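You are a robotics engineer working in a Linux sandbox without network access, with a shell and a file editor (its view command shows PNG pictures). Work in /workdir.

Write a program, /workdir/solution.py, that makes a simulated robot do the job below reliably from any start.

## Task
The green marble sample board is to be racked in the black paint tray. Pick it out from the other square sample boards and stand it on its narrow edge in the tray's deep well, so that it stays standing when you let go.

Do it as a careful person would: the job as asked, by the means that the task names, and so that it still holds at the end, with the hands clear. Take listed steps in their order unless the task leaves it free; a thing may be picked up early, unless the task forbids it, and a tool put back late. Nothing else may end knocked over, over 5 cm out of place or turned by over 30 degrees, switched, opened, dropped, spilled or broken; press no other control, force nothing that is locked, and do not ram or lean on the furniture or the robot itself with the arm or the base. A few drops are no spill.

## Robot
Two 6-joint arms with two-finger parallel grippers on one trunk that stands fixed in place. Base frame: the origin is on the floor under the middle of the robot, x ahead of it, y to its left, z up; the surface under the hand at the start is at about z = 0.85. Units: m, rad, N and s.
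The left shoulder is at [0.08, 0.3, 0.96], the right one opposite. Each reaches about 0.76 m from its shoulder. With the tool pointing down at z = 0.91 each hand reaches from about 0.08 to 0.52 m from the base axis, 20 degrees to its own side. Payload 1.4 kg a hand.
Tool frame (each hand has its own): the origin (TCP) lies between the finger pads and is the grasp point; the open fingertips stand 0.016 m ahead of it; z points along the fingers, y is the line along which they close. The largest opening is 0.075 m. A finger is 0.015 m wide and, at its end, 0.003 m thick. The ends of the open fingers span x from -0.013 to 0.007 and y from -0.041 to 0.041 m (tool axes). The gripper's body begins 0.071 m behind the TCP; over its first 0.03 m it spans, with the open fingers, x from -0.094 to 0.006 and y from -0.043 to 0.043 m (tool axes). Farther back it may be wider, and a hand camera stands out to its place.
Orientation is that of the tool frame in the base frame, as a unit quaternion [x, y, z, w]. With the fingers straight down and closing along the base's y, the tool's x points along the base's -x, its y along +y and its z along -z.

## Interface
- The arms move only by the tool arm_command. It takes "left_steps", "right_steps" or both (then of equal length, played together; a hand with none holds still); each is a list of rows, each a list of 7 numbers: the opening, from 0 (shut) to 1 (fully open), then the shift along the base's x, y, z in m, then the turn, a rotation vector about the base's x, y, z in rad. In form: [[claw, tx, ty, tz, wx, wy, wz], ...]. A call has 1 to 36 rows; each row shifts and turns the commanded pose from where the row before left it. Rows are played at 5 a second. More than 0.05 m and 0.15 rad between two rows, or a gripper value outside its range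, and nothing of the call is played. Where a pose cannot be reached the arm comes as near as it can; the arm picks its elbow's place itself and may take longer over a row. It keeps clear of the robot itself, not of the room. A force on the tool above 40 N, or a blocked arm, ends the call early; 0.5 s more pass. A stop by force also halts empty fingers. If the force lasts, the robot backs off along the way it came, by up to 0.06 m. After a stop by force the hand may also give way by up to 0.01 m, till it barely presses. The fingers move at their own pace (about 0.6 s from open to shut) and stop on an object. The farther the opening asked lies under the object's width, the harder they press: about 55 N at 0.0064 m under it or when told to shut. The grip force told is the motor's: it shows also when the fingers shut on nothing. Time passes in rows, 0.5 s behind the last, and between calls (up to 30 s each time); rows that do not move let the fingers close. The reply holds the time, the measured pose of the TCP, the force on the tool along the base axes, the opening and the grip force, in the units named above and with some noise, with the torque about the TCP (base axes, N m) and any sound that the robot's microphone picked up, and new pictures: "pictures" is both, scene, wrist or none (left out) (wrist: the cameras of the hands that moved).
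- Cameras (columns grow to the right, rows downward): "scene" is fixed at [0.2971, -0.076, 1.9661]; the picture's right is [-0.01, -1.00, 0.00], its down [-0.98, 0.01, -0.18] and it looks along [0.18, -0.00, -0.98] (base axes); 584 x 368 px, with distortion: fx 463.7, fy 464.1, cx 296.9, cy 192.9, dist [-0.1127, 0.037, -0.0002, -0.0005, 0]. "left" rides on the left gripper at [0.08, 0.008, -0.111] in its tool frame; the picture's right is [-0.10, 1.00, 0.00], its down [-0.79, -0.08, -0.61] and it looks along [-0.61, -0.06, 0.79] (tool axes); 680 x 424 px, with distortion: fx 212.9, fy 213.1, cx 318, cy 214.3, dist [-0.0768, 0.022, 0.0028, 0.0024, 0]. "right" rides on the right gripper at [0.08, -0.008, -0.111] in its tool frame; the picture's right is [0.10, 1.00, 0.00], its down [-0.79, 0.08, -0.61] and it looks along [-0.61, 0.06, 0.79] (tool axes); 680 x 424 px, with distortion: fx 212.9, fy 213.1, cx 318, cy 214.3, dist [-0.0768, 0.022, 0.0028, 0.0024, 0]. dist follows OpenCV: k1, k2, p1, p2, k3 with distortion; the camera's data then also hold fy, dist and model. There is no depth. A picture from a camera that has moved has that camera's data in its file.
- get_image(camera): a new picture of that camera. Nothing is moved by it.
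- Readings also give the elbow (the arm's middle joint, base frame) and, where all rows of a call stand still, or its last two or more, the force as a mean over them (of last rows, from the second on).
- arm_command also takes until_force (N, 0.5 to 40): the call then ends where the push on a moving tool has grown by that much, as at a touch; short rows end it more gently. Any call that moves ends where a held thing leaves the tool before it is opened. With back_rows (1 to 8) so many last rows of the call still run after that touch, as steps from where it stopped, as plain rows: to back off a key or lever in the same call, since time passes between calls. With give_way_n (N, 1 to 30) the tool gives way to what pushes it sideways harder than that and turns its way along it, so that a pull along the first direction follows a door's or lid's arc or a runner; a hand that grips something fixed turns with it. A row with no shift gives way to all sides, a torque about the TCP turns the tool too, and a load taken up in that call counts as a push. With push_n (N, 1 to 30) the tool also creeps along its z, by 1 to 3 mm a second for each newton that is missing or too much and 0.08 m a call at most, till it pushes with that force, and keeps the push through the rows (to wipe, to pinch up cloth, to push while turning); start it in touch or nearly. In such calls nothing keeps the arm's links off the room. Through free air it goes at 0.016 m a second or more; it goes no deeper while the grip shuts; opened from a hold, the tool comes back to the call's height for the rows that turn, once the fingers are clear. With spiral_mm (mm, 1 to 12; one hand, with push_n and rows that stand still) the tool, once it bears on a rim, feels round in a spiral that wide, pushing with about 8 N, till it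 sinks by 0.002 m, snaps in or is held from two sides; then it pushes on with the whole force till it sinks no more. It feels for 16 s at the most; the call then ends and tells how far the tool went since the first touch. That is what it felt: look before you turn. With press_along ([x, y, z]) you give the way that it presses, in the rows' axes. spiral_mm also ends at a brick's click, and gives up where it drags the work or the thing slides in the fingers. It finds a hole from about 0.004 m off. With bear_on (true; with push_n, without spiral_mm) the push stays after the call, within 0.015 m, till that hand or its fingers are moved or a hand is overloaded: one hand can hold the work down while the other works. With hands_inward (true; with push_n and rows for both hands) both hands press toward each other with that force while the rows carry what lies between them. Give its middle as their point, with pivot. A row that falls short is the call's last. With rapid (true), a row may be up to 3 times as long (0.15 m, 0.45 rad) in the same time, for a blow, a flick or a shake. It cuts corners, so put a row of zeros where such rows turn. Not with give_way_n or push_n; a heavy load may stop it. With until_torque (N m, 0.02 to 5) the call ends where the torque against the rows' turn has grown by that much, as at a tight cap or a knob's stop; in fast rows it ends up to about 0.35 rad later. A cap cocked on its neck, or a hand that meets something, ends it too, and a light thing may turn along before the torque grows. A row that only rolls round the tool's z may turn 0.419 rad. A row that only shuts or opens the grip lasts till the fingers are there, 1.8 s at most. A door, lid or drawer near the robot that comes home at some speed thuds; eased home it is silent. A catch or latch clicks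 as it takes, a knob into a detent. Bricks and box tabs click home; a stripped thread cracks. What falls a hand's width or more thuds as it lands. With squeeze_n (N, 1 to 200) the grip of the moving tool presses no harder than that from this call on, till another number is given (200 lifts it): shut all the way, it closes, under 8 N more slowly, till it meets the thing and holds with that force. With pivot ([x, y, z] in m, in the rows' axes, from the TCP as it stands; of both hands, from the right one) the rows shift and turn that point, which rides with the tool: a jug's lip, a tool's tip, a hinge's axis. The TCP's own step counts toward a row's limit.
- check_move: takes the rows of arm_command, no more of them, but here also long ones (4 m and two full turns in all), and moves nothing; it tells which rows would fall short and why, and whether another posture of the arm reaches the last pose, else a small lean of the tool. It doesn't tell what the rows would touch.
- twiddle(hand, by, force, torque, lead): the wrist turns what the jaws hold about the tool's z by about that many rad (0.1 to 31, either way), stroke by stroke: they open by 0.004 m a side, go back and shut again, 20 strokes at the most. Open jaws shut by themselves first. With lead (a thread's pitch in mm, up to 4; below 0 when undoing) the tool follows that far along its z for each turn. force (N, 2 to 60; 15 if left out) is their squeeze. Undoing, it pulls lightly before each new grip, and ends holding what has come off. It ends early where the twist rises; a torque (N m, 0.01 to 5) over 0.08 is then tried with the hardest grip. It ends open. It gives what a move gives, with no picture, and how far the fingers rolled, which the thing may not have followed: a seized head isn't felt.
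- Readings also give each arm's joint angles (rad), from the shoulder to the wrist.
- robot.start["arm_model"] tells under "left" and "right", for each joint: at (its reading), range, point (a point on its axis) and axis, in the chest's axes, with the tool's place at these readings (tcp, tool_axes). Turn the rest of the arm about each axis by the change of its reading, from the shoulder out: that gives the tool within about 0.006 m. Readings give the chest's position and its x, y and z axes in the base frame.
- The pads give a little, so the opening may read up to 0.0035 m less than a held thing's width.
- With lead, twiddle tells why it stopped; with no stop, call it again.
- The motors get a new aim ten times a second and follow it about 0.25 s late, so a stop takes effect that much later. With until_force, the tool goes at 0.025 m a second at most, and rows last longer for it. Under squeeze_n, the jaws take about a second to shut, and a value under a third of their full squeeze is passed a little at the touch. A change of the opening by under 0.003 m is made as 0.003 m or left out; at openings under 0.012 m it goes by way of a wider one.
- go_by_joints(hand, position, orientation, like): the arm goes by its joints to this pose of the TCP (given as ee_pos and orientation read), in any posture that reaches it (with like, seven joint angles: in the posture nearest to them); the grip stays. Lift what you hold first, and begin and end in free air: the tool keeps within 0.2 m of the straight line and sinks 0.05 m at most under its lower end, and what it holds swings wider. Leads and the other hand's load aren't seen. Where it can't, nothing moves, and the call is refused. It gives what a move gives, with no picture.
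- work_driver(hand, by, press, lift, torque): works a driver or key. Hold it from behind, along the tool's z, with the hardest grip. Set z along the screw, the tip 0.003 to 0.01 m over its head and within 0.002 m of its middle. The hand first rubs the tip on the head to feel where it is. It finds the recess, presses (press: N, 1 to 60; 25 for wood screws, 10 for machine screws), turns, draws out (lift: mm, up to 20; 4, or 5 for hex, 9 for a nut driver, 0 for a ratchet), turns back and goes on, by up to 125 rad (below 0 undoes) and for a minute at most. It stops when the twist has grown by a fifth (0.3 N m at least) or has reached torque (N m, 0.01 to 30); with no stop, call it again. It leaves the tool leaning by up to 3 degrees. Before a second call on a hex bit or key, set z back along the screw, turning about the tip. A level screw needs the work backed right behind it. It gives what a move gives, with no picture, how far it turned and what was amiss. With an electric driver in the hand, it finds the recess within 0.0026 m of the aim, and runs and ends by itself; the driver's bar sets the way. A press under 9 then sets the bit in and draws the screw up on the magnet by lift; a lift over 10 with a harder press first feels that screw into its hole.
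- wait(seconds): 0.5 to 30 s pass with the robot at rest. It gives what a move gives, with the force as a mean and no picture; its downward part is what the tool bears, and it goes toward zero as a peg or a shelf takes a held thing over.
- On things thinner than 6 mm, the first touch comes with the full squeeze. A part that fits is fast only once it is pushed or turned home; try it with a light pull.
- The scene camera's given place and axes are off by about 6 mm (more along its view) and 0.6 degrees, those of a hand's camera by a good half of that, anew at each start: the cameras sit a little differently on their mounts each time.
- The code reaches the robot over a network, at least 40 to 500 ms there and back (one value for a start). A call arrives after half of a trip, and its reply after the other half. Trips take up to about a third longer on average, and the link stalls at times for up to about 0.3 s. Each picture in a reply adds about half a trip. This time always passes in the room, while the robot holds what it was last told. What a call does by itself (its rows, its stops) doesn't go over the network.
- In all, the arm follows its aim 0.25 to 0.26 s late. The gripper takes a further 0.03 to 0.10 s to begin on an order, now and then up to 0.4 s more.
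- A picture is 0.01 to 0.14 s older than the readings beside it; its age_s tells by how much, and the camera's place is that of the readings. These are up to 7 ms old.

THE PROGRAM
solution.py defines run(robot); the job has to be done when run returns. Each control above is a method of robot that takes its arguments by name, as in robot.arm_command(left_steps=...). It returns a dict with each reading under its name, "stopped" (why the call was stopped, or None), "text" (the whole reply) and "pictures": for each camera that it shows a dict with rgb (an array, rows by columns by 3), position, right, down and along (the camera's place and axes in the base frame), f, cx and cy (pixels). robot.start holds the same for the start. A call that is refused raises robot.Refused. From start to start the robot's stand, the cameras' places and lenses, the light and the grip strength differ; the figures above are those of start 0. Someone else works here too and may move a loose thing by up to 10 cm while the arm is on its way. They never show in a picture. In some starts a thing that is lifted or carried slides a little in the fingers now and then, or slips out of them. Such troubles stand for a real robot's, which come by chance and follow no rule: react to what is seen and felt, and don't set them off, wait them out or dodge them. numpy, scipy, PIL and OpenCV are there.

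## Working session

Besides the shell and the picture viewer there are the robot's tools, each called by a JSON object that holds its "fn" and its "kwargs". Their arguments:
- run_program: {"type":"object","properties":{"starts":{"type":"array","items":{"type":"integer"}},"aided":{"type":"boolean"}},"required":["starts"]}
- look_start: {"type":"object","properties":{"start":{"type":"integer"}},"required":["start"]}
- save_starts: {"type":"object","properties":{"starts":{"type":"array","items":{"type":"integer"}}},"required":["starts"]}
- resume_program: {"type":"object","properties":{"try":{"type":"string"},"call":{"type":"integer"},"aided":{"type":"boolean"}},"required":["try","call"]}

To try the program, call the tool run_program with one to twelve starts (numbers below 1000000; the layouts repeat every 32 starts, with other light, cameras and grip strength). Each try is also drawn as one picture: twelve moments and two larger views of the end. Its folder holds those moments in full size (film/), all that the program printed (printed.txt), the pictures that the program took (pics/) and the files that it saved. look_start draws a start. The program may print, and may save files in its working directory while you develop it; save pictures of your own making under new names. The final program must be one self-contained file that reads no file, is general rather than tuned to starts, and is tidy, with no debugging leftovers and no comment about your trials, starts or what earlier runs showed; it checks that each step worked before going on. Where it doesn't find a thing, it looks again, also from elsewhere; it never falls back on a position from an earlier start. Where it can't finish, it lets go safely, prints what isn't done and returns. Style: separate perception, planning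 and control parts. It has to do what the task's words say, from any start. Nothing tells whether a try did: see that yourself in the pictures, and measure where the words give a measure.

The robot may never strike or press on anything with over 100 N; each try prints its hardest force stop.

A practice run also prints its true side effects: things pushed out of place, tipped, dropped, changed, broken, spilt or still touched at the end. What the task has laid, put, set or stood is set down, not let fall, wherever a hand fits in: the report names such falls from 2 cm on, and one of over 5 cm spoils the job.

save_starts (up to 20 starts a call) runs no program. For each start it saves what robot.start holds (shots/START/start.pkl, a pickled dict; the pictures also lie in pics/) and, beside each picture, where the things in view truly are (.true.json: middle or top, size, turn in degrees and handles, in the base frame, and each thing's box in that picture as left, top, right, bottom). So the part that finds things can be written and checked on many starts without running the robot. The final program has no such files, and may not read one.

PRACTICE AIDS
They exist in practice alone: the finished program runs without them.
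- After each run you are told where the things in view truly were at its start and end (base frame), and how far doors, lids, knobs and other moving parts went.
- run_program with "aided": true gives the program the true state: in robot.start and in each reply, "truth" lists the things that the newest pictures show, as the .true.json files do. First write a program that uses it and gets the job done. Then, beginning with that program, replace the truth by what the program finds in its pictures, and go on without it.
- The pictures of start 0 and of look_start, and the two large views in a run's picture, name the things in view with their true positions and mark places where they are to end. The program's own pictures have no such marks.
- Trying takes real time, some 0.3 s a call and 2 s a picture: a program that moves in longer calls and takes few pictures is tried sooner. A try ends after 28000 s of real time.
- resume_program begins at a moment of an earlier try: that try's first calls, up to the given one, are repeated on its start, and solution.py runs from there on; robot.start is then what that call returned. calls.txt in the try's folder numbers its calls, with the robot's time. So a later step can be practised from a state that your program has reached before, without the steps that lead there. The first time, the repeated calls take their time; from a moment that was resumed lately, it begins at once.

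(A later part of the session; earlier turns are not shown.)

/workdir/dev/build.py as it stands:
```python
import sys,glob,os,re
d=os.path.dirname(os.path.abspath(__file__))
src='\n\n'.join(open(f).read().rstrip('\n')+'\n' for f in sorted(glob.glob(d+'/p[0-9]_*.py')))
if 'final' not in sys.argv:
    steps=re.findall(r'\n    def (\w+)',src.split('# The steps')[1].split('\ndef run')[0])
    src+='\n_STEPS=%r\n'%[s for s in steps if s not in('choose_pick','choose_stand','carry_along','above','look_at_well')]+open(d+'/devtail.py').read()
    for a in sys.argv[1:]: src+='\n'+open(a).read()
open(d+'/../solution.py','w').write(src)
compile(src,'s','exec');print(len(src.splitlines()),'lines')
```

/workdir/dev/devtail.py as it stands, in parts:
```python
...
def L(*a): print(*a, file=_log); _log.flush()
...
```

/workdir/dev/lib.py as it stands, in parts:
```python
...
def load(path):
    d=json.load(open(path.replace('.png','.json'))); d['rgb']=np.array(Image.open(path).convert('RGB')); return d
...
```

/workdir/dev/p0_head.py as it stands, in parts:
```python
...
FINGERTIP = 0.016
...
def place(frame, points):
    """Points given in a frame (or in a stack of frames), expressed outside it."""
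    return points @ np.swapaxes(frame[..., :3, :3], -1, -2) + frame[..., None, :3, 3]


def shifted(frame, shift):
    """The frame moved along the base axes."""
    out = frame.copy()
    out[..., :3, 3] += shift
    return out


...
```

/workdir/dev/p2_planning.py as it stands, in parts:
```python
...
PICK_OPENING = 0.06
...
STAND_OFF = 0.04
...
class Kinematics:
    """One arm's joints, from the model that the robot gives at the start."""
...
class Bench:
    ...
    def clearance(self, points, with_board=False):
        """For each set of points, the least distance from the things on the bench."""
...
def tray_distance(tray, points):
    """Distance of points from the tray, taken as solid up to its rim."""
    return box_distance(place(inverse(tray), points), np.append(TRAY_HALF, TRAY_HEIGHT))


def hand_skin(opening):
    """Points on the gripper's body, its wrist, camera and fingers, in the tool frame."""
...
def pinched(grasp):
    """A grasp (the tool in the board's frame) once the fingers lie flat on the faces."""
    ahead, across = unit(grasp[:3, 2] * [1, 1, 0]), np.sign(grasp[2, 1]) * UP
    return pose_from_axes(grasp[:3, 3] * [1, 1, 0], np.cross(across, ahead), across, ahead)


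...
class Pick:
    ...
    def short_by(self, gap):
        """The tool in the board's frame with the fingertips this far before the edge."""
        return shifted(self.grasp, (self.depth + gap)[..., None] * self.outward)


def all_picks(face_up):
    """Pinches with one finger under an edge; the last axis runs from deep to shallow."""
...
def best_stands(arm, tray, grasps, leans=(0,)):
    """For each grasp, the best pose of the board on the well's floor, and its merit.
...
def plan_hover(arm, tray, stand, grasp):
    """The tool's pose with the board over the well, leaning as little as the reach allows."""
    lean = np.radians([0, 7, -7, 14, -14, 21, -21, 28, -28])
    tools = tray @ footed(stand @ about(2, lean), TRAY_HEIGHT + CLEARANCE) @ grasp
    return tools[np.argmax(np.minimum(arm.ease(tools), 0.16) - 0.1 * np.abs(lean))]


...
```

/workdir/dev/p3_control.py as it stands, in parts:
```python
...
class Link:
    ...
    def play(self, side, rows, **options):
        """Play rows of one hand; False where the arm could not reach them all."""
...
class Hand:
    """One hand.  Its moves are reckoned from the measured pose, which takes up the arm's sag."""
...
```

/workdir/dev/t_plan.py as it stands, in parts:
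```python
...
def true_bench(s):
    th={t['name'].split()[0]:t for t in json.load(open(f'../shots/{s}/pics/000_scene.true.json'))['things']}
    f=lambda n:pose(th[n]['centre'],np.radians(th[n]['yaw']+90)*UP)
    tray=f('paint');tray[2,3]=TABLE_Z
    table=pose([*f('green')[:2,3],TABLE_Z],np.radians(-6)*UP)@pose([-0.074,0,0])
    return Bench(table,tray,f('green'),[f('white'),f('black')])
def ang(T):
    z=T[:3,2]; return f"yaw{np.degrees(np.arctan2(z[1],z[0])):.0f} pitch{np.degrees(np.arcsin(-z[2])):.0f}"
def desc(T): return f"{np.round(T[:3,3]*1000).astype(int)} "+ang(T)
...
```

```bash
cd /workdir; ls runs | grep -E "start(8|9|40|41|72|73|104|105)$" | tr '\n' ' '; echo; python3 - <<'E'
import glob,re,numpy as np
from scipy.spatial.transform import Rotation as R
for d in sorted(glob.glob('/workdir/runs/01[2-7]_start*')):
    try: L=open(d+'/log.txt').read()
    except: continue
    out=[]
    for m in re.finditer(r'grasp \[(.*?)\]r\[(.*?)\]',L):
        p=np.array(m.group(1).split(),float); r=R.from_rotvec(np.radians(np.array(m.group(2).split(),float))).as_matrix()
        out.append((p[0],p[1],np.degrees(np.arctan2(r[1,2],r[0,2]))))
    if len(out)>1:
        o=np.array(out); print(d.split('/')[-1], o[0].round(0), (o[1]-o[0]).round(0), (o[-1]-o[1]).round(0), end=' | ')
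        print(re.findall(r'w0.017\d F',L)[:0] or '')
E
```

```text
006_start8 006_start9 011_start8 011_start9 012_start40 012_start41 012_start9 015_start72 015_start73 017_start104 017_start105 
012_start0 [-51. -57.  29.] [-2. -3. 10.] [ 0. -2.  1.] | 
012_start32 [-54. -58.  29.] [ 1. -1. 11.] [ 0. -4.  0.] | 
012_start33 [-59. -55.  17.] [ 2. -1.  1.] [ 0. -1.  1.] | 
012_start34 [-53. -55.  27.] [-1. -4.  7.] [ 1.  0. -4.] | 
012_start35 [-54. -54.  28.] [ 3. -1.  1.] [-1. -3.  1.] | 
012_start36 [-54. -55.  27.] [ 2. -3. -0.] [-3.  1.  1.] | 
012_start37 [-51. -56.  19.] [-4. -2. 11.] [-1. -3.  2.] | 
012_start38 [-50. -55.  22.] [ 0. -2.  1.] [ 0. -2.  8.] | 
012_start39 [-52. -56.  28.] [ 1. -2.  4.] [ 3. -1.  6.] | 
012_start40 [-54. -58.  20.] [0. 1. 4.] [0. 0. 5.] | 
012_start41 [-52. -59.  30.] [ 0.  1. -1.] [-1. -2.  1.] | 
012_start9 [-51. -58.  28.] [ 0. -2. 11.] [ 0. -2.  1.] | 
013_start39 [-56.  -4.  46.] [  0.   9. -31.] [0. 0. 0.] | 
013_start42 [-55. -55.  27.] [ 1. -1.  1.] [ 2. -3.  3.] | 
013_start43 [-51. -58.  20.] [1. 1. 2.] [-1. -1. -1.] | 
013_start44 [-56. -57.  20.] [ 1. -1. -0.] [0. 1. 0.] | 
013_start45 [-52. -56.  20.] [ 1.  0. -0.] [0. 0. 0.] | 
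013_start46 [-53. -55.  29.] [-2. -3.  8.] [-2. -2.  1.] | 
013_start47 [-52. -55.  28.] [ -5. -10.  10.] [-3. -5.  6.] | 
013_start48 [-50. -56.  29.] [-1. -6.  1.] [0. 1. 0.] | 
013_start49 [-52. -53.  20.] [ 2.  1. -1.] [ 0. -2. -0.] | 
013_start50 [-54. -56.  19.] [0. 0. 0.] [0. 0. 0.] | 
013_start51 [-57. -55.  26.] [ 2. -2.  4.] [ 1. -4.  2.] | 
013_start52 [-57. -30.  30.] [ 0. -1. -0.] [-1. -1.  0.] | 
015_start54 [-52. -57.  20.] [1. 3. 6.] [ 0. -1. -0.] | 
015_start55 [-59. -55.  26.] [ -1. -10.  -2.] [ 1. 10.  2.] | 
015_start70 [-54. -56.  28.] [ 1. -1.  5.] [ 0. -1.  0.] | 
015_start71 [-52. -60.  29.] [ 0. -1.  0.] [ 1.  2. -1.] | 
015_start72 [-58. -52.  28.] [0. 0. 0.] [ 0.  0. -0.] | 
015_start73 [-49. -51.  40.] [-3. -7.  1.] [-5. -2.  3.] | 
017_start105 [-55. -54.  28.] [ 1. -1.  1.] [-1. -5. -0.] | 
017_start106 [-55. -55.  29.] [-2. -8.  9.] [-1. -5.  2.] | 
017_start107 [-55. -56.  27.] [ 4. -1.  2.] [ 0. -1. -0.] | 
017_start108 [-55. -57.  28.] [0. 0. 0.] [ 1.  1. -0.] | 
017_start109 [-62. -58.  27.] [ 2.  3. -1.] [0. 0. 3.] | 
017_start110 [-52. -59.  30.] [0. 0. 0.] [-3.  4. -3.] | 
017_start111 [-63. -48.  33.] [14. -6.  8.] [ 0. -4.  2.] | 
017_start112 [-58. -55.  27.] [-4. -3.  9.] [ 3. -5.  8.] | 
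017_start113 [-56. -43.  18.] [-5.  0.  4.] [ 1. -2.  0.] | 
017_start114 [-57. -56.  28.] [0. 0. 0.] [-1.  0.  0.] | 
017_start115 [-50. -60.  41.] [-2. -1.  3.] [-3. -3.  3.] | 
```

```bash
cd /workdir; sed -n 24,34p runs/017_start104/calls.txt | cut -c1-300; ls runs/017_start104 runs/017_start104/film; cat shots/0/pics/000_scene.true.json | head -c 1500
```

```text
24 37.5 s get_image
25 39.1 s arm_command
26 40.8 s arm_command
27 42.0 s arm_command
28 42.1 s get_image
29 42.3 s get_image
30 45.2 s arm_command
31 48.1 s arm_command
32 50.2 s arm_command
33 51.6 s arm_command
34 56.0 s arm_command
runs/017_start104:
calls.txt
film
film.png
log.txt
pics
printed.txt
solution.py

runs/017_start104/film:
00_0s.png
01_20s.png
02_28s.png
03_42s.png
04_56s.png
05_65s.png
06_76s.png
07_85s.png
08_96s.png
09_110s.png
10_123s.png
11_129s.png
{"time_s": 0.0, "things": [{"name": "green marble sample", "centre": [0.51, 0.1, 0.895], "size": [0.15, 0.15, 0.018], "yaw": -90.0, "tilt": 0, "foot_top_z": [0.886, 0.904], "box": [190, 155, 255, 219]}, {"name": "paint tray", "centre": [0.6, -0.3, 0.882], "size": [0.34, 0.28, 0.065], "yaw": -90.0, "tilt": 0, "foot_top_z": [0.85, 0.915], "box": [320, 89, 466, 205]}, {"name": "white marble sample", "centre": [0.54, 0.1, 0.877], "size": [0.15, 0.15, 0.018], "yaw": -75.0, "tilt": 0, "foot_top_z": [0.868, 0.886], "box": [188, 138, 263, 200]}, {"name": "black marble sample", "centre": [0.55, 0.1, 0.859], "size": [0.15, 0.15, 0.018], "yaw": -90.0, "tilt": 0, "foot_top_z": [0.85, 0.868], "box": [195, 142, 257, 204]}, {"name": "long stirring stick", "centre": [0.77, 0.4, 0.854], "size": [0.531, 0.024, 0.009], "yaw": -90.0, "tilt": 0, "foot_top_z": [0.85, 0.859], "box": [16, 86, 215, 100]}, {"name": "rough sample board", "centre": [0.68, 0.59, 0.859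], "size": [0.15, 0.15, 0.018], "yaw": -90.0, "tilt": 0, "foot_top_z": [0.85, 0.868], "box": [8, 98, 72, 156]}]}
```

```bash
cd /workdir; for s in 121 122 123 124 125; do echo "--- $s"; sed -n '/DROP/,$p' runs/018_start$s/log.txt | grep -v '    fit\|  #' | head -22 | cut -c1-150 | grep -v "^==" ; done
```

```text
--- 121
!! DROP at 3
      T green [0.47, 0.091, 0.922] -90.0 23 [0.877, 0.967]
      T green [0.472, 0.092, 0.921] -90.0 23 [0.876, 0.965]
      T green [0.496, 0.095, 0.896] -91.0 2 [0.884, 0.909]
      T green [0.496, 0.095, 0.895] -91.0 0 [0.886, 0.904]
!! setback dropped
    scene tray [ 501 -256  850]r[0.  0.  0.5]
    scene standing None
    scene board [491  88 895]r[ 0.   0.  -0.2]
    racked False [ -8 344  45] [ 0.  0. 90.]
    pick ('[-43  41  10]r[-93.2  53.8 -42. ]', np.float64(0.03799999999999999))
    scene tray [ 511 -270  850]r[0.  0.  0.4]
    scene board [490  89 895]r[0. 0. 0.]
    board [494  96 901]r[ 0.1 -0.2 -1.2] tips [[-108, 34, 120], [-132, 34, 65]] sup ['[-54  53 -18]r[-0.   0.  13.3]', '[-44  57 -36]r[-0.   0.  -0.5]
    pick ('[-46 -52   8]r[-94.2  66.  -46.2]', np.float64(0.03199999999999999))
    board [497  96 899]r[ 0.1 -0.3 -1.2] tips [[-105, -50, 59], [-134, -53, 6]] sup ['[-54  53 -18]r[-0.   0.  13.3]', '[-44  57 -36]r[-0.   0.  -0.5]
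    pick ('[-46 -52   8]r[-94.2  66.  -46.2]', np.float64(0.03199999999999999))
--- 122
!! DROP at 2
      T green [0.452, 0.069, 0.923] -89.0 21 [0.882, 0.964]
      T green [0.452, 0.069, 0.919] -90.0 18 [0.882, 0.956]
      T green [0.451, 0.063, 0.922] -94.0 20 [0.881, 0.963]
      T green [0.457, 0.062, 0.933] -96.0 14 [0.903, 0.963]
!! setback dropped
      T green [0.457, 0.062, 0.933] -96.0 14 [0.902, 0.963]
    scene tray [ 535 -283  850]r[0.  0.  0.5]
    stand [-18  96  79]r[ 69.3  69.3 -69.3]
      T green [0.503, -0.041, 0.96] -96.0 16 [0.928, 0.992]
      T green [0.494, -0.15, 1.022] -132.0 46 [0.949, 1.095]
      T green [0.488, -0.195, 1.032] 178.0 86 [0.956, 1.107]
    scene tray [ 529 -284  850]r[0.  0.  0.6]
    stand [ 0 96 79]r[ 69.3  69.3 -69.3]
    grasp [-68 -65  -1]r[-79.8  50.  -50.3] depth 0.0198 board [ 491 -195 1033]r[ 70.3  64.6 -71.6]
    tray True [ 505 -297  850]r[ 1.  -1.5 -1.4] board in tray [-12 105 181] tilts [-86.3   0.2   3.7] foot 0.1016
    stand [ 0 96 79]r[ 69.3  69.3 -69.3]
      T green [0.5, -0.205, 0.976] 179.0 90 [0.898, 1.053]
    grasp [-68 -65  -1]r[-79.9  49.9 -50.3] depth 0.0198 board [ 503 -205  978]r[ 71.7  69.1 -70.4]
--- 123
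!! DROP at 10
      T green [0.527, -0.131, 0.903] -167.0 27 [0.854, 0.953]
      T paint [0.499, -0.25, 0.882] -91.0 0 [0.85, 0.915]
      T green [0.528, -0.135, 0.902] -171.0 27 [0.854, 0.95]
      T green [0.531, -0.14, 0.899] -176.0 27 [0.854, 0.945]
      T green [0.535, -0.147, 0.896] 179.0 27 [0.854, 0.938]
!! setback dropped
    scene tray [ 499 -247  850]r[ 0.   0.  -0.9]
    scene standing None
    scene board [ 536 -148  895]r[  0.    0.  -12.1]
    racked False [ 35 100  45] [ 0.  0. 90.]
    pick None
!! setback no edge of the green board can be gripped
    scene tray [ 499 -247  850]r[ 0.   0.  -0.8]
    scene standing None
    scene board [ 536 -148  895]r[  0.    0.  -12.1]
--- 124
!! DROP at 10
      T green [0.463, -0.159, 0.896] 180.0 27 [0.854, 0.938]
      T paint [0.499, -0.263, 0.882] -90.0 0 [0.85, 0.915]
!! setback dropped
    scene tray [ 497 -275  850]r[ 0.  0. -1.]
    scene standing None
    scene board [ 460 -194  895]r[ 0.   0.  -9.2]
    racked False [-38  81  45] [ 0.  0. 90.]
    pick None
!! setback no edge of the green board can be gripped
    scene tray [ 497 -276  850]r[ 0.  0. -1.]
    scene standing None
    scene board [ 457 -193  895]r[ 0.   0.  -2.5]
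    racked False [-42  82  45] [ 0.  0. 90.]
--- 125
!! DROP at 9
      T green [0.497, -0.084, 0.968] -139.0 33 [0.915, 1.022]
      T green [0.515, -0.126, 0.901] -177.0 30 [0.854, 0.948]
      T paint [0.499, -0.246, 0.882] -89.0 0 [0.85, 0.915]
      T green [0.519, -0.152, 0.896] 179.0 27 [0.854, 0.938]
      T paint [0.5, -0.255, 0.882] -91.0 0 [0.85, 0.915]
!! setback dropped
    scene tray [ 490 -251  850]r[ 0.   0.  -0.5]
    scene standing None
    scene board [ 509 -147  895]r[ 0.  0. -2.]
    racked False [ 17 104  45] [ 0.  0. 90.]
    pick None
!! setback no edge of the green board can be gripped
    scene tray [ 494 -254  850]r[ 0.   0.  -0.6]
    scene standing None
    scene board [ 509 -147  895]r[ 0.   0.  -1.9]
```

```bash
cd /workdir; ls runs/018_start123/pics | head -40 | tr '\n' ' '; cat dev/lib.py | head -60; cat dev/t_plan.py | head -50; cat dev/mont.py
```

```text
000_left.json 000_left.png 000_right.json 000_right.png 000_scene.json 000_scene.png 006_scene.json 006_scene.png 010_scene.json 010_scene.png 011_right.json 011_right.png 013_right.json 013_right.png 016_right.json 016_right.png 020_right.json 020_right.png 024_right.json 024_right.png 029_right.json 029_right.png 030_scene.json 030_scene.png 043_scene.json 043_scene.png 049_scene.json 049_scene.png 055_scene.json 055_scene.png 061_scene.json 061_scene.png 067_scene.json 067_scene.png 072_scene.json 072_scene.png import os,json,pickle,time,glob
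from PIL import Image
_d=os.path.dirname(os.path.abspath(__file__))
for _f in sorted(glob.glob(_d+'/p[0-9]_*.py')): exec(compile(open(_f).read(),_f,'exec'))
np.set_printoptions(precision=3,suppress=True,linewidth=170)
def load(path):
    d=json.load(open(path.replace('.png','.json'))); d['rgb']=np.array(Image.open(path).convert('RGB')); return d
def yaw_of(T): return np.degrees(np.arctan2(T[1,0],T[0,0]))
def overlay(view,rgb,items,sc=2):
    im=cv2.resize(rgb,None,fx=sc,fy=sc,interpolation=cv2.INTER_CUBIC)
    m=cv2.resize(view.clear,None,fx=sc,fy=sc)<0.5
    im[m]=(im[m]*0.8+np.array([0,0,50])).astype(np.uint8)
    for model,T,col in items:
        if T is None: continue
        for u in view.project(place(T,model(view,T).points)):
            if abs(u).max()<3000: cv2.circle(im,tuple(np.round(((u+0.5)*sc-0.5)*16).astype(int).tolist()),16,col,-1,cv2.LINE_AA,4)
    return im
def grid(ims,cols,path):
    h=max(i.shape[0] for i in ims);w=max(i.shape[1] for i in ims)
    W=np.zeros((h*((len(ims)+cols-1)//cols),w*cols,3),np.uint8)
    for j,i in enumerate(ims): W[(j//cols)*h:(j//cols)*h+i.shape[0],(j%cols)*w:(j%cols)*w+i.shape[1]]=i
    Image.fromarray(W).save(path)
_st=pickle.load(open(_d+'/../shots/0/start.pkl','rb'))
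_p=_st['pictures']['right']
CAM=inverse(pose(_st['right_ee_pos'],Rotation.from_quat(_st['right_orientation']).as_rotvec()))@pose_from_axes(_p['position'],_p['right'],_p['down'],_p['along'])
from lib import *
def true_bench(s):
    th={t['name'].split()[0]:t for t in json.load(open(f'../shots/{s}/pics/000_scene.true.json'))['things']}
    f=lambda n:pose(th[n]['centre'],np.radians(th[n]['yaw']+90)*UP)
    tray=f('paint');tray[2,3]=TABLE_Z
    table=pose([*f('green')[:2,3],TABLE_Z],np.radians(-6)*UP)@pose([-0.074,0,0])
    return Bench(table,tray,f('green'),[f('white'),f('black')])
def ang(T):
    z=T[:3,2]; return f"yaw{np.degrees(np.arctan2(z[1],z[0])):.0f} pitch{np.degrees(np.arcsin(-z[2])):.0f}"
def desc(T): return f"{np.round(T[:3,3]*1000).astype(int)} "+ang(T)
if __name__=='__main__':
  for s in (0,2,5):
    st=pickle.load(open(f'../shots/{s}/start.pkl','rb'));arm=Kinematics(st,'right');b=true_bench(s)
    print(s,b.board[:3,3],b.tray[:3,3],[desc(plan_lookout(arm,k)) for k in (0,1)])
    for d in ([0,0,0],[0.1,0,0.02],[0.07,0.07,0.02],[0,0.1,0],[-0.06,0.07,-0.02],[0.07,-0.07,0.025]):
        b2=Bench(b.table,shifted(b.tray,[*d[:2],0]),b.board,b.others);tr=shifted(b.tray,d);t0=time.time()
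        p0=plan_pick(arm,Bench(b2.table,b2.tray,b2.board),b2.tray); p=plan_pick(arm,b2,tr,p0)
        if p is None: print(s,d,'none');continue
        g=pinched(p.grasp);stand,m=best_stands(arm,tr,g[None],np.radians([0,5,-5,10,-10]));T=tr@stand[0]@g;H=plan_hover(arm,tr,stand[0],g);V=plan_tray_look(arm,tr,stand[0],g,0)
        print(' ',d,p0 and desc(p0.grasp),'|',desc(p.grasp),p.depth.round(3),arm.ease(b.board@p.grasp).round(2),'|',stand[0][[0,2],3],ang(T),arm.ease(T).round(2),'|',ang(H),arm.ease(H).round(2),'| back',(H-V)[0,3].round(2),ang(V),round(time.time()-t0,1))
import sys
from PIL import Image
out=sys.argv[1];cols=int(sys.argv[2]);sc=float(sys.argv[3]);fs=sys.argv[4:]
ims=[Image.open(f).convert('RGB') for f in fs]
w=max(i.width for i in ims);h=max(i.height for i in ims)
W=Image.new('RGB',(w*cols,h*((len(ims)+cols-1)//cols)))
for j,im in enumerate(ims): W.paste(im,((j%cols)*w,(j//cols)*h))
W=W.resize((int(W.width*sc),int(W.height*sc)),Image.LANCZOS)
W.save(out)
```

```bash
cd /workdir; python3 - <<'E'
import glob,re,numpy as np
from scipy.spatial.transform import Rotation as R
rows=[]
for d in sorted(glob.glob('/workdir/runs/0*_start*')):
    try: L=open(d+'/log.txt').read()
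    except: continue
    out=[]
    L0=L.split('DROP')[0]
    for m in re.finditer(r'grasp \[(.*?)\]r\[(.*?)\]',L0):
        p=np.array(m.group(1).split(),float); r=R.from_rotvec(np.radians(np.array(m.group(2).split(),float))).as_matrix()
        out.append((p[0],p[1],np.degrees(np.arctan2(r[1,2],r[0,2]))))
    w=[float(x) for x in re.findall(r' w(0\.01[5-8]\d*) F',L0)]
    if len(out)>1:
        o=np.array(out); s=int(d.split('start')[-1]); rows.append((s,d.split('/')[-1][:3],np.mean(w)*1000,*(o[1]-o[0])))
for r in sorted(rows): print('%d/%s w%.2f dy%.0f rot%.0f;'%(r[0],r[1],r[2],r[4],r[5]),end=' ')
a=np.array([r[2:] for r in rows]); print(np.corrcoef(a[:,0],a[:,3].clip(0))[0,1])
E
grep -h -o "w 0.017[0-9]* [0-9.]*" runs/00[3-9]*/printed.txt | awk '{print int($3)}' | sort -n | uniq -c | tr '\n' ';'
```

```text
0/012 w17.67 dy-3 rot10; 1/011 w17.71 dy0 rot-0; 2/011 w17.62 dy-3 rot1; 3/011 w17.60 dy-2 rot6; 4/010 w17.70 dy-2 rot-0; 5/011 w17.71 dy0 rot-0; 6/011 w17.80 dy-6 rot13; 7/011 w17.72 dy-1 rot0; 8/011 w17.50 dy-2 rot1; 9/012 w17.70 dy-2 rot11; 10/011 w17.63 dy1 rot-1; 11/011 w17.63 dy-5 rot3; 12/011 w17.70 dy1 rot3; 32/012 w17.72 dy-1 rot11; 33/012 w17.60 dy-1 rot1; 34/012 w17.70 dy-4 rot7; 35/012 w17.72 dy-1 rot1; 36/012 w17.60 dy-3 rot-0; 37/012 w17.84 dy-2 rot11; 38/012 w17.70 dy-2 rot1; 39/012 w17.61 dy-2 rot4; 39/013 w17.60 dy9 rot-31; 40/012 w17.61 dy1 rot4; 41/012 w17.60 dy1 rot-1; 42/013 w17.60 dy-1 rot1; 43/013 w17.70 dy1 rot2; 44/013 w17.60 dy-1 rot-0; 45/013 w17.80 dy0 rot-0; 46/013 w17.70 dy-3 rot8; 47/013 w17.73 dy-10 rot10; 48/013 w17.73 dy-6 rot1; 49/013 w17.72 dy1 rot-1; 50/013 w17.71 dy0 rot0; 51/013 w17.81 dy-2 rot4; 52/013 w17.63 dy-1 rot-0; 54/015 w17.80 dy3 rot6; 55/015 w17.80 dy-10 rot-2; 70/015 w17.70 dy-1 rot5; 71/015 w17.62 dy-1 rot0; 72/015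 w17.70 dy0 rot0; 73/015 w17.80 dy-7 rot1; 105/017 w17.71 dy-1 rot1; 106/017 w17.70 dy-8 rot9; 107/017 w17.70 dy-1 rot2; 108/017 w17.60 dy0 rot0; 109/017 w17.71 dy3 rot-1; 110/017 w17.70 dy0 rot0; 111/017 w17.71 dy-6 rot8; 112/017 w17.80 dy-3 rot9; 113/017 w17.70 dy0 rot4; 114/017 w17.80 dy0 rot0; 115/017 w17.80 dy-1 rot3; 0.309246039501234
      4 50;     10 51;      2 52;      2 54;      7 55;     11 56;      6 57;      4 59;      3 60;
```

```bash
cd /workdir/dev; sed -i "s/F{o\[side+'_wrist_force'\]}\"/g{o[side+'_grip_force']} F{o[side+'_wrist_force']}\"/" devtail.py; grep -n "_grip_force" devtail.py | cut -c1-60
cat > x_weak.py <<'E'
# weaker grip, to see how much the hold has in reserve
_so=Hand.set_opening
def _weak(self,*openings):
    if openings[-1]==0:
        self.claw=0.0
        self.link.play(self.side,[[0,0,0,0,0,0,0]]*6,squeeze_n=_SQ)
    else: _so(self,*openings)
Hand.set_opening=_weak
ATTEMPTS=1
_SQ=42
E
cat > slides.py <<'E'
import glob,re,sys,numpy as np
from scipy.spatial.transform import Rotation as R
for a in sys.argv[1:]:
  for d in sorted(glob.glob(f'/workdir/runs/{a}_start*'),key=lambda d:int(d.split('start')[-1])):
    L=open(d+'/log.txt').read(); out=[]
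    for m in re.finditer(r'grasp \[(.*?)\]r\[(.*?)\]',L):
        p=np.array(m.group(1).split(),float); r=R.from_rotvec(np.radians(np.array(m.group(2).split(),float))).as_matrix()
        out.append((p[0],p[1],np.degrees(np.arctan2(r[1,2],r[0,2]))))
    g=[float(x) for x in re.findall(r' w0\.01[5-8]\d* g(\S+) F',L)]
    o=np.array(out).round(0).astype(int)
    if len(o): print(d.split('/')[-1],'g%.0f'%np.median(g or [0]),o[0].tolist(),*[(b-a).tolist() for a,b in zip(o[[0,1]],o[[1,-1]])] if len(o)>1 else [], 'OUT' if 'left the tool' in L or 'not in the fingers' in L else '')
E
python3 build.py x_weak.py
```

```text
25:                L(f"  #{s.n} t{o['time']} {side[0]} n{len
1545 lines
```

{"fn": "run_program", "kwargs": {"starts": [130,131,132,133,134,135], "aided": true}}

```text
start 130: the program ran to its end; ended at 73 s after 44 calls; force stops 0; side effects: none; picture: runs/019_start130/film.png
truly, at the start (base frame, m): green marble sample middle [0.46, 0.25, 0.895], turned -90.0 degrees; paint tray middle [0.55, -0.15, 0.882], turned -90.0 degrees; white marble sample middle [0.49, 0.25, 0.877], turned -75.0 degrees; black marble sample middle [0.5, 0.25, 0.859], turned -90.0 degrees
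truly, at the end (base frame, m): green marble sample middle [0.547, -0.054, 0.929], turned 180.0 degrees; paint tray middle [0.551, -0.15, 0.882], turned -90.0 degrees; white marble sample middle [0.494, 0.251, 0.877], turned -74.0 degrees; black marble sample middle [0.5, 0.25, 0.859], turned -90.0 degrees
Done: the green board stands on its edge in the tray's well.

start 131: the program ran to its end; ended at 69 s after 43 calls; force stops 0; side effects: none; picture: runs/019_start131/film.png
truly, at the start (base frame, m): green marble sample middle [0.46, 0.15, 0.895], turned -90.0 degrees; paint tray middle [0.55, -0.25, 0.882], turned -90.0 degrees; white marble sample middle [0.49, 0.15, 0.877], turned -75.0 degrees; black marble sample middle [0.5, 0.15, 0.859], turned -90.0 degrees; long stirring stick middle [0.72, 0.45, 0.854], turned -90.0 degrees; rough sample board middle [0.63, 0.64, 0.859], turned -90.0 degrees
truly, at the end (base frame, m): green marble sample middle [0.548, -0.154, 0.929], turned 180.0 degrees; paint tray middle [0.55, -0.25, 0.882], turned -90.0 degrees; white marble sample middle [0.49, 0.15, 0.877], turned -75.0 degrees; black marble sample middle [0.5, 0.15, 0.859], turned -90.0 degrees; rough sample board middle [0.63, 0.64, 0.859], turned -90.0 degrees
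Done: the green board stands on its edge in the tray's well.

start 132: the program ran to its end; ended at 69 s after 44 calls; force stops 0; side effects: none; picture: runs/019_start132/film.png
truly, at the start (base frame, m): green marble sample middle [0.46, 0.1, 0.895], turned -90.0 degrees; paint tray middle [0.55, -0.3, 0.882], turned -90.0 degrees; white marble sample middle [0.49, 0.1, 0.877], turned -75.0 degrees; black marble sample middle [0.5, 0.1, 0.859], turned -90.0 degrees; long stirring stick middle [0.72, 0.4, 0.854], turned -90.0 degrees; rough sample board middle [0.63, 0.59, 0.859], turned -90.0 degrees
truly, at the end (base frame, m): green marble sample middle [0.609, -0.229, 0.929], turned 180.0 degrees; paint tray middle [0.622, -0.325, 0.882], turned -90.0 degrees; white marble sample middle [0.49, 0.1, 0.877], turned -75.0 degrees; black marble sample middle [0.5, 0.1, 0.859], turned -90.0 degrees; rough sample board middle [0.63, 0.59, 0.859], turned -90.0 degrees
Done: the green board stands on its edge in the tray's well.

start 133: the program ran to its end; ended at 66 s after 40 calls; force stops 0; side effects: none; picture: runs/019_start133/film.png
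truly, at the start (base frame, m): green marble sample middle [0.41, 0.1, 0.895], turned -90.0 degrees; paint tray middle [0.5, -0.3, 0.882], turned -90.0 degrees; white marble sample middle [0.44, 0.1, 0.877], turned -75.0 degrees; black marble sample middle [0.45, 0.1, 0.859], turned -90.0 degrees; long stirring stick middle [0.67, 0.4, 0.854], turned -90.0 degrees; rough sample board middle [0.58, 0.59, 0.859], turned -90.0 degrees
truly, at the end (base frame, m): green marble sample middle [0.46, 0.074, 0.895], turned -122.0 degrees; paint tray middle [0.498, -0.311, 0.882], turned -91.0 degrees; white marble sample middle [0.44, 0.1, 0.877], turned -75.0 degrees; black marble sample middle [0.45, 0.1, 0.859], turned -90.0 degrees; rough sample board middle [0.58, 0.59, 0.859], turned -90.0 degrees; long stirring stick middle [0.67, 0.4, 0.854], turned -90.0 degrees
Attempt 1: a move was stopped in row 8 (right hand): the held thing left the tool; the commanded pose is now the measured one.
Not done: the green board has not been stood in the tray's well.

start 134: the program ran to its end; ended at 70 s after 45 calls; force stops 0; side effects: none; picture: runs/019_start134/film.png
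truly, at the start (base frame, m): green marble sample middle [0.41, 0.15, 0.895], turned -90.0 degrees; paint tray middle [0.5, -0.25, 0.882], turned -90.0 degrees; white marble sample middle [0.44, 0.15, 0.877], turned -75.0 degrees; black marble sample middle [0.45, 0.15, 0.859], turned -90.0 degrees; long stirring stick middle [0.67, 0.45, 0.854], turned -90.0 degrees; rough sample board middle [0.58, 0.64, 0.859], turned -90.0 degrees
truly, at the end (base frame, m): green marble sample middle [0.497, -0.152, 0.929], turned -180.0 degrees; paint tray middle [0.5, -0.25, 0.882], turned -90.0 degrees; white marble sample middle [0.44, 0.15, 0.877], turned -75.0 degrees; black marble sample middle [0.45, 0.15, 0.859], turned -90.0 degrees; rough sample board middle [0.58, 0.64, 0.859], turned -90.0 degrees; long stirring stick middle [0.67, 0.45, 0.854], turned -90.0 degrees
Done: the green board stands on its edge in the tray's well.

start 135: the program ran to its end; ended at 84 s after 44 calls; force stops 0; side effects: none; picture: runs/019_start135/film.png
truly, at the start (base frame, m): green marble sample middle [0.51, 0.1, 0.895], turned -90.0 degrees; paint tray middle [0.6, -0.3, 0.882], turned -90.0 degrees; white marble sample middle [0.54, 0.1, 0.877], turned -75.0 degrees; black marble sample middle [0.55, 0.1, 0.859], turned -90.0 degrees; long stirring stick middle [0.77, 0.4, 0.854], turned -90.0 degrees; rough sample board middle [0.68, 0.59, 0.859], turned -90.0 degrees
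truly, at the end (base frame, m): green marble sample middle [0.599, -0.205, 0.929], turned -180.0 degrees; paint tray middle [0.6, -0.3, 0.882], turned -90.0 degrees; white marble sample middle [0.54, 0.1, 0.877], turned -75.0 degrees; black marble sample middle [0.55, 0.1, 0.859], turned -90.0 degrees
Done: the green board stands on its edge in the tray's well.
```

```bash
cd /workdir; python3 dev/slides.py 019; sed -n '/== lift/,/== withdraw/p' runs/019_start133/log.txt | grep -v '    fit' | head -20 | cut -c1-200
```

```text
019_start130 g36 [-51, -54, 39] [-4, -4, 4] [1, -3, 6] 
019_start131 g38 [-54, -55, 27] [0, 0, 0] [0, -2, 2] 
019_start132 g36 [-53, -57, 28] [-7, 1, 1] [5, -1, -1] 
019_start133 g36 [-54, -52, 19] OUT
019_start134 g34 [-49, -52, 19] [-2, 0, 6] [-1, -1, 4] 
019_start135 g36 [-52, -59, 28] [0, 0, 0] [0, 0, 0] 
== lift
  #23 t39.2 r n6 cmd[ 0  0 60][0. 0. 0.] p[0.3678 0.0477 0.9418] w0.0178 g34.7 F[0.9, 0.2, -7.1] 
      T green [0.41, 0.096, 0.924] -88.0 17 [0.886, 0.962]
  #24 t40.3 r n3 cmd[4 7 1][ 6.2 -3.1 -1.2] p[0.372  0.055  0.9452] w0.0178 g35.2 F[-0.7, -0.9, -2.7] 
      T green [0.414, 0.105, 0.934] -89.0 13 [0.905, 0.963]
  #25 get_image {'camera': 'right'}
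    grasp [-54 -52  -2]r[-77.2  54.9 -54.6] depth 0.0316 board [423 106 927]r[-9.5 12.7  1. ]
== carry
  #26 get_image {'camera': 'scene'}
    scene tray [ 498 -291  850]r[0.  0.  0.3]
    stand [ 0 96 79]r[ 69.3  69.3 -69.3]
  #27 t44.0 r n12 cmd[  74 -126   15][ 0. -0. -0.] p[ 0.4426 -0.0705  0.9502] w0.0178 g35.2 F[2.2, 3.7, -4.9] 
      T green [0.486, -0.023, 0.942] -90.0 14 [0.911, 0.973]
  #28 t46.7 r n12 cmd[-12 -99  83][ 30.9  20.5 -33.2] p[ 0.433  -0.1325  0.9966] w0.0176 g36.4 F[-0.1, -0.8, -0.6] stopped in row 8 (right hand): the held thing left the tool; the commanded pose is no
      T green [0.515, -0.134, 0.962] -134.0 28 [0.913, 1.011]
      T paint [0.498, -0.311, 0.882] -91.0 0 [0.85, 0.915]
!! setback a move was stopped in row 8 (right hand): the held thing left the tool; the commanded pose is now the measured one
== put_back
  #29 t48.7 r n7 cmd[  5  26 -13][-7.2 -6.9  9.6] p[ 0.4343 -0.1101  0.9745] w0.0176 g36.6 F[-2.2, -3.6, -1.3] 
      T green [0.52, -0.105, 0.949] -126.0 20 [0.906, 0.991]
```

```bash
cd /workdir; python3 - <<'E'
import glob,re,json,numpy as np
for d in sorted(glob.glob('/workdir/runs/01[579]_start*')):
    L=open(d+'/log.txt').read()
    if '== carry' not in L: continue
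    pre,post=L.split('== carry',1); post=post.split('== enter_well')[0].split('== lower')[0].split('!!')[0]
    tr=json.loads(re.findall(r'T paint (\[.*?\])',pre)[-1])
    g=re.findall(r'T green (\[.*?\]) (\S+) (\S+) (\[.*?\])',pre)[-1:]+re.findall(r'T green (\[.*?\]) (\S+) (\S+) (\[.*?\])',post)[:3]
    print(d.split('/')[-1][-8:],*['(dy%d t%s z%d)'%((json.loads(a)[1]-tr[1]-0.17)*1000,t,(json.loads(z)[0]-0.915)*1000) for a,y,t,z in g],'trayhit' if 'T paint' in post else '')
E
```

```text
_start54 (dy237 t12 z-5) (dy107 t14 z-2) (dy-19 t46 z31) (dy-67 t92 z43) 
_start55 (dy154 t14 z-19) (dy61 t18 z-2) (dy-31 t44 z51) (dy-80 t83 z50) 
_start70 (dy237 t13 z-13) (dy100 t16 z-3) (dy-43 t44 z45) (dy-102 t85 z47) 
_start71 (dy137 t14 z-29) (dy51 t16 z3) (dy-44 t42 z40) (dy-83 t89 z59) 
_start72 (dy235 t14 z-18) (dy108 t17 z-1) (dy-27 t42 z45) (dy-88 t85 z63) 
_start73 (dy232 t14 z-29) (dy108 t16 z-18) (dy-19 t40 z39) (dy-75 t85 z46) 
start104 (dy236 t13 z-7) (dy102 t17 z-13) (dy-1 t25 z-65) trayhit
start105 (dy229 t14 z-28) (dy104 t16 z-20) (dy-22 t42 z37) (dy-69 t84 z46) 
start106 (dy234 t14 z-20) (dy106 t16 z-12) (dy-28 t43 z28) (dy-80 t87 z49) 
start107 (dy232 t14 z-29) (dy108 t15 z-8) (dy-19 t44 z39) (dy-75 t87 z39) 
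start108 (dy291 t12 z-13) (dy137 t15 z-6) (dy-13 t44 z32) (dy-88 t84 z70) 
start109 (dy337 t13 z-13) (dy163 t16 z-13) (dy-6 t45 z48) (dy-80 t87 z59) 
start110 (dy232 t15 z-27) (dy109 t17 z-7) (dy-25 t41 z48) (dy-86 t82 z63) 
start111 (dy231 t14 z-29) (dy101 t16 z-16) (dy-23 t41 z50) (dy-83 t87 z68) 
start112 (dy236 t13 z-19) (dy118 t15 z16) (dy-8 t43 z43) (dy-59 t85 z53) 
start113 (dy319 t14 z-5) (dy149 t16 z-23) (dy-19 t46 z41) (dy-81 t88 z54) 
start114 (dy139 t13 z-17) (dy139 t13 z-18) (dy55 t16 z8) (dy-39 t41 z54) 
start115 (dy234 t14 z-26) (dy110 t15 z1) (dy-21 t41 z34) (dy-78 t86 z50) 
start130 (dy232 t14 z-29) (dy104 t17 z-19) (dy-19 t41 z42) (dy-63 t84 z58) 
start131 (dy232 t14 z-24) (dy109 t16 z-7) (dy-21 t42 z40) (dy-78 t85 z52) 
start132 (dy261 t14 z-25) (dy120 t17 z-36) (dy-12 t41 z35) (dy-73 t85 z56) 
start133 (dy234 t13 z-10) (dy106 t14 z-4) (dy-4 t28 z-2) trayhit
start134 (dy233 t14 z-14) (dy110 t17 z0) (dy-21 t45 z35) (dy-80 t85 z53) 
start135 (dy233 t15 z-29) (dy107 t17 z-11) (dy-16 t44 z27) (dy-74 t87 z61) 
```

```bash
cd /workdir/dev; cat > t_lever.py <<'E'
from t_plan import *
import sys
def table(s,d):
    st=pickle.load(open(f'../shots/{s}/start.pkl','rb'));arm=Kinematics(st,'right');b=true_bench(s)
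    tr=shifted(b.tray,d)
    picks=all_picks(True); skin=hand_skin(PICK_OPENING)
    gaps=b.clearance(place(b.board@picks.short_by(-picks.depth-0.003),skin))
    clear=np.logical_and.accumulate(gaps[:,::-1]>0,axis=1).sum(axis=1)
    picks=picks[np.flatnonzero(clear),-clear[clear>0]]
    tools=b.board@np.array([picks.grasp,picks.short_by(0),picks.short_by(STAND_OFF)])
    ease=arm.ease(tools).min(axis=0); room=tray_distance(b.tray,place(tools,skin)).min(axis=(0,2))
    ok=np.flatnonzero((ease>0.08)&(room>0.008)&(picks.outward[:,0]<-0.9))
    G=np.array([pinched(picks.grasp[k]) for k in ok]); stands,merit=best_stands(arm,tr,G)
    tipy=place(picks.grasp[ok],np.array([[-0.003,0,FINGERTIP]]))[:,0,1]
    print(s,b.board[:2,3],d)
    for off in (-48,-36,-24,-12,0,12):
        sel=np.flatnonzero((np.abs(tipy*1000-off)<8)&np.isfinite(merit))
        if not len(sel): continue
        k=sel[np.argmax(merit[sel]+picks.depth[ok][sel]/0.005+6*np.minimum(ease[ok][sel],0.25))]
        T=tr@stands[k]@G[k]; H=plan_hover(arm,tr,stands[k],G[k])
        print('   ',off,desc(picks.grasp[ok[k]]),'depth',picks.depth[ok[k]].round(3),'ease',ease[ok[k]].round(2),'| merit',merit[k].round(2),'along',stands[k][0,3].round(3),ang(T),arm.ease(T).round(2),'hover',ang(H),arm.ease(H).round(2))
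for s,d in ((5,[0,0,0.01]),(2,[0,0,0.01]),(0,[0,0,0.01]),(0,[0.07,0.07,0.02])): table(s,d)
E
python3 t_lever.py
```

```text
5 [0.41 0.1 ] [0, 0, 0.01]
    -48 [-47 -54  10] yaw20 pitch14 depth 0.035 ease 0.33 | merit 2.5 along 0.0 yaw-0 pitch70 0.47 hover yaw-0 pitch63 0.26
    -36 [-43 -51   4] yaw20 pitch26 depth 0.032 ease 0.55 | merit 2.5 along 0.0 yaw-0 pitch70 0.49 hover yaw-0 pitch63 0.27
    -24 [-43 -39   4] yaw20 pitch26 depth 0.032 ease 0.55 | merit 2.5 along 0.0 yaw-0 pitch70 0.47 hover yaw-0 pitch63 0.24
    -12 [-43 -27   4] yaw20 pitch26 depth 0.032 ease 0.55 | merit 2.5 along 0.0 yaw-0 pitch70 0.45 hover yaw-0 pitch63 0.21
    0 [-40 -14   0] yaw20 pitch32 depth 0.032 ease 0.64 | merit 2.5 along 0.0 yaw-0 pitch70 0.43 hover yaw-0 pitch63 0.19
    12 [-39  -1   0] yaw30 pitch32 depth 0.032 ease 0.62 | merit 2.5 along 0.0 yaw-0 pitch60 0.7 hover yaw-0 pitch60 0.29
2 [0.46 0.25] [0, 0, 0.01]
    -48 [-39 -49   0] yaw30 pitch32 depth 0.032 ease 0.61 | merit 2.5 along 0.0 yaw-0 pitch60 0.48 hover yaw-0 pitch53 0.21
    -36 [-39 -49   0] yaw30 pitch32 depth 0.032 ease 0.61 | merit 2.5 along 0.0 yaw-0 pitch60 0.48 hover yaw-0 pitch53 0.21
    -24 [-43 -39   4] yaw30 pitch26 depth 0.032 ease 0.53 | merit 2.14 along -0.018 yaw-0 pitch60 0.49 hover yaw-0 pitch53 0.22
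    -12 [-45 -27   6] yaw40 pitch26 depth 0.029 ease 0.52 | merit 2.5 along 0.0 yaw-0 pitch50 0.74 hover yaw-0 pitch43 0.54
    0 [-42 -13   2] yaw40 pitch32 depth 0.029 ease 0.61 | merit 2.5 along 0.0 yaw-0 pitch50 0.72 hover yaw-0 pitch43 0.51
    12 [-39  -1   0] yaw30 pitch32 depth 0.032 ease 0.62 | merit 0.64 along -0.033 yaw11 pitch60 0.51 hover yaw11 pitch53 0.2
0 [0.51 0.1 ] [0, 0, 0.01]
    -48 [-49 -55  11] yaw30 pitch14 depth 0.032 ease 0.3 | merit 2.5 along 0.0 yaw-0 pitch60 0.57 hover yaw-0 pitch53 0.37
    -36 [-46 -53   8] yaw30 pitch20 depth 0.032 ease 0.41 | merit 2.5 along 0.0 yaw-0 pitch60 0.58 hover yaw-0 pitch53 0.38
    -24 [-43 -39   4] yaw30 pitch26 depth 0.032 ease 0.51 | merit 2.5 along 0.0 yaw-0 pitch60 0.55 hover yaw-0 pitch53 0.33
    -12 [-39 -25   0] yaw30 pitch32 depth 0.032 ease 0.6 | merit 2.5 along 0.0 yaw-0 pitch60 0.51 hover yaw-0 pitch53 0.22
    0 [-39 -13   0] yaw30 pitch32 depth 0.032 ease 0.6 | merit 2.14 along -0.018 yaw-0 pitch60 0.54 hover yaw-0 pitch53 0.27
    12 [-39  -1   0] yaw30 pitch32 depth 0.032 ease 0.6 | merit 1.84 along -0.033 yaw-0 pitch60 0.55 hover yaw-0 pitch53 0.28
0 [0.51 0.1 ] [0.07, 0.07, 0.02]
    -48 [-47 -56  11] yaw40 pitch14 depth 0.032 ease 0.3 | merit 2.14 along -0.018 yaw-0 pitch50 0.64 hover yaw-0 pitch43 0.37
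    -36 [-47 -56  11] yaw40 pitch14 depth 0.032 ease 0.3 | merit 2.14 along -0.018 yaw-0 pitch50 0.64 hover yaw-0 pitch43 0.37
    -24 [-49 -35   6] yaw50 pitch26 depth 0.029 ease 0.51 | merit 2.14 along -0.018 yaw0 pitch50 0.68 hover yaw0 pitch43 0.43
    -12 [-47 -20   2] yaw50 pitch32 depth 0.029 ease 0.57 | merit 2.14 along -0.018 yaw0 pitch50 0.74 hover yaw0 pitch43 0.55
    0 [-42 -12   2] yaw50 pitch32 depth 0.029 ease 0.46 | merit 1.28 along -0.018 yaw-0 pitch40 0.89 hover yaw-0 pitch33 0.62
    12 [-61  -8  15] yaw50 pitch14 depth 0.017 ease 0.31 | merit 0.98 along -0.033 yaw-0 pitch40 0.88 hover yaw-0 pitch33 0.59
```

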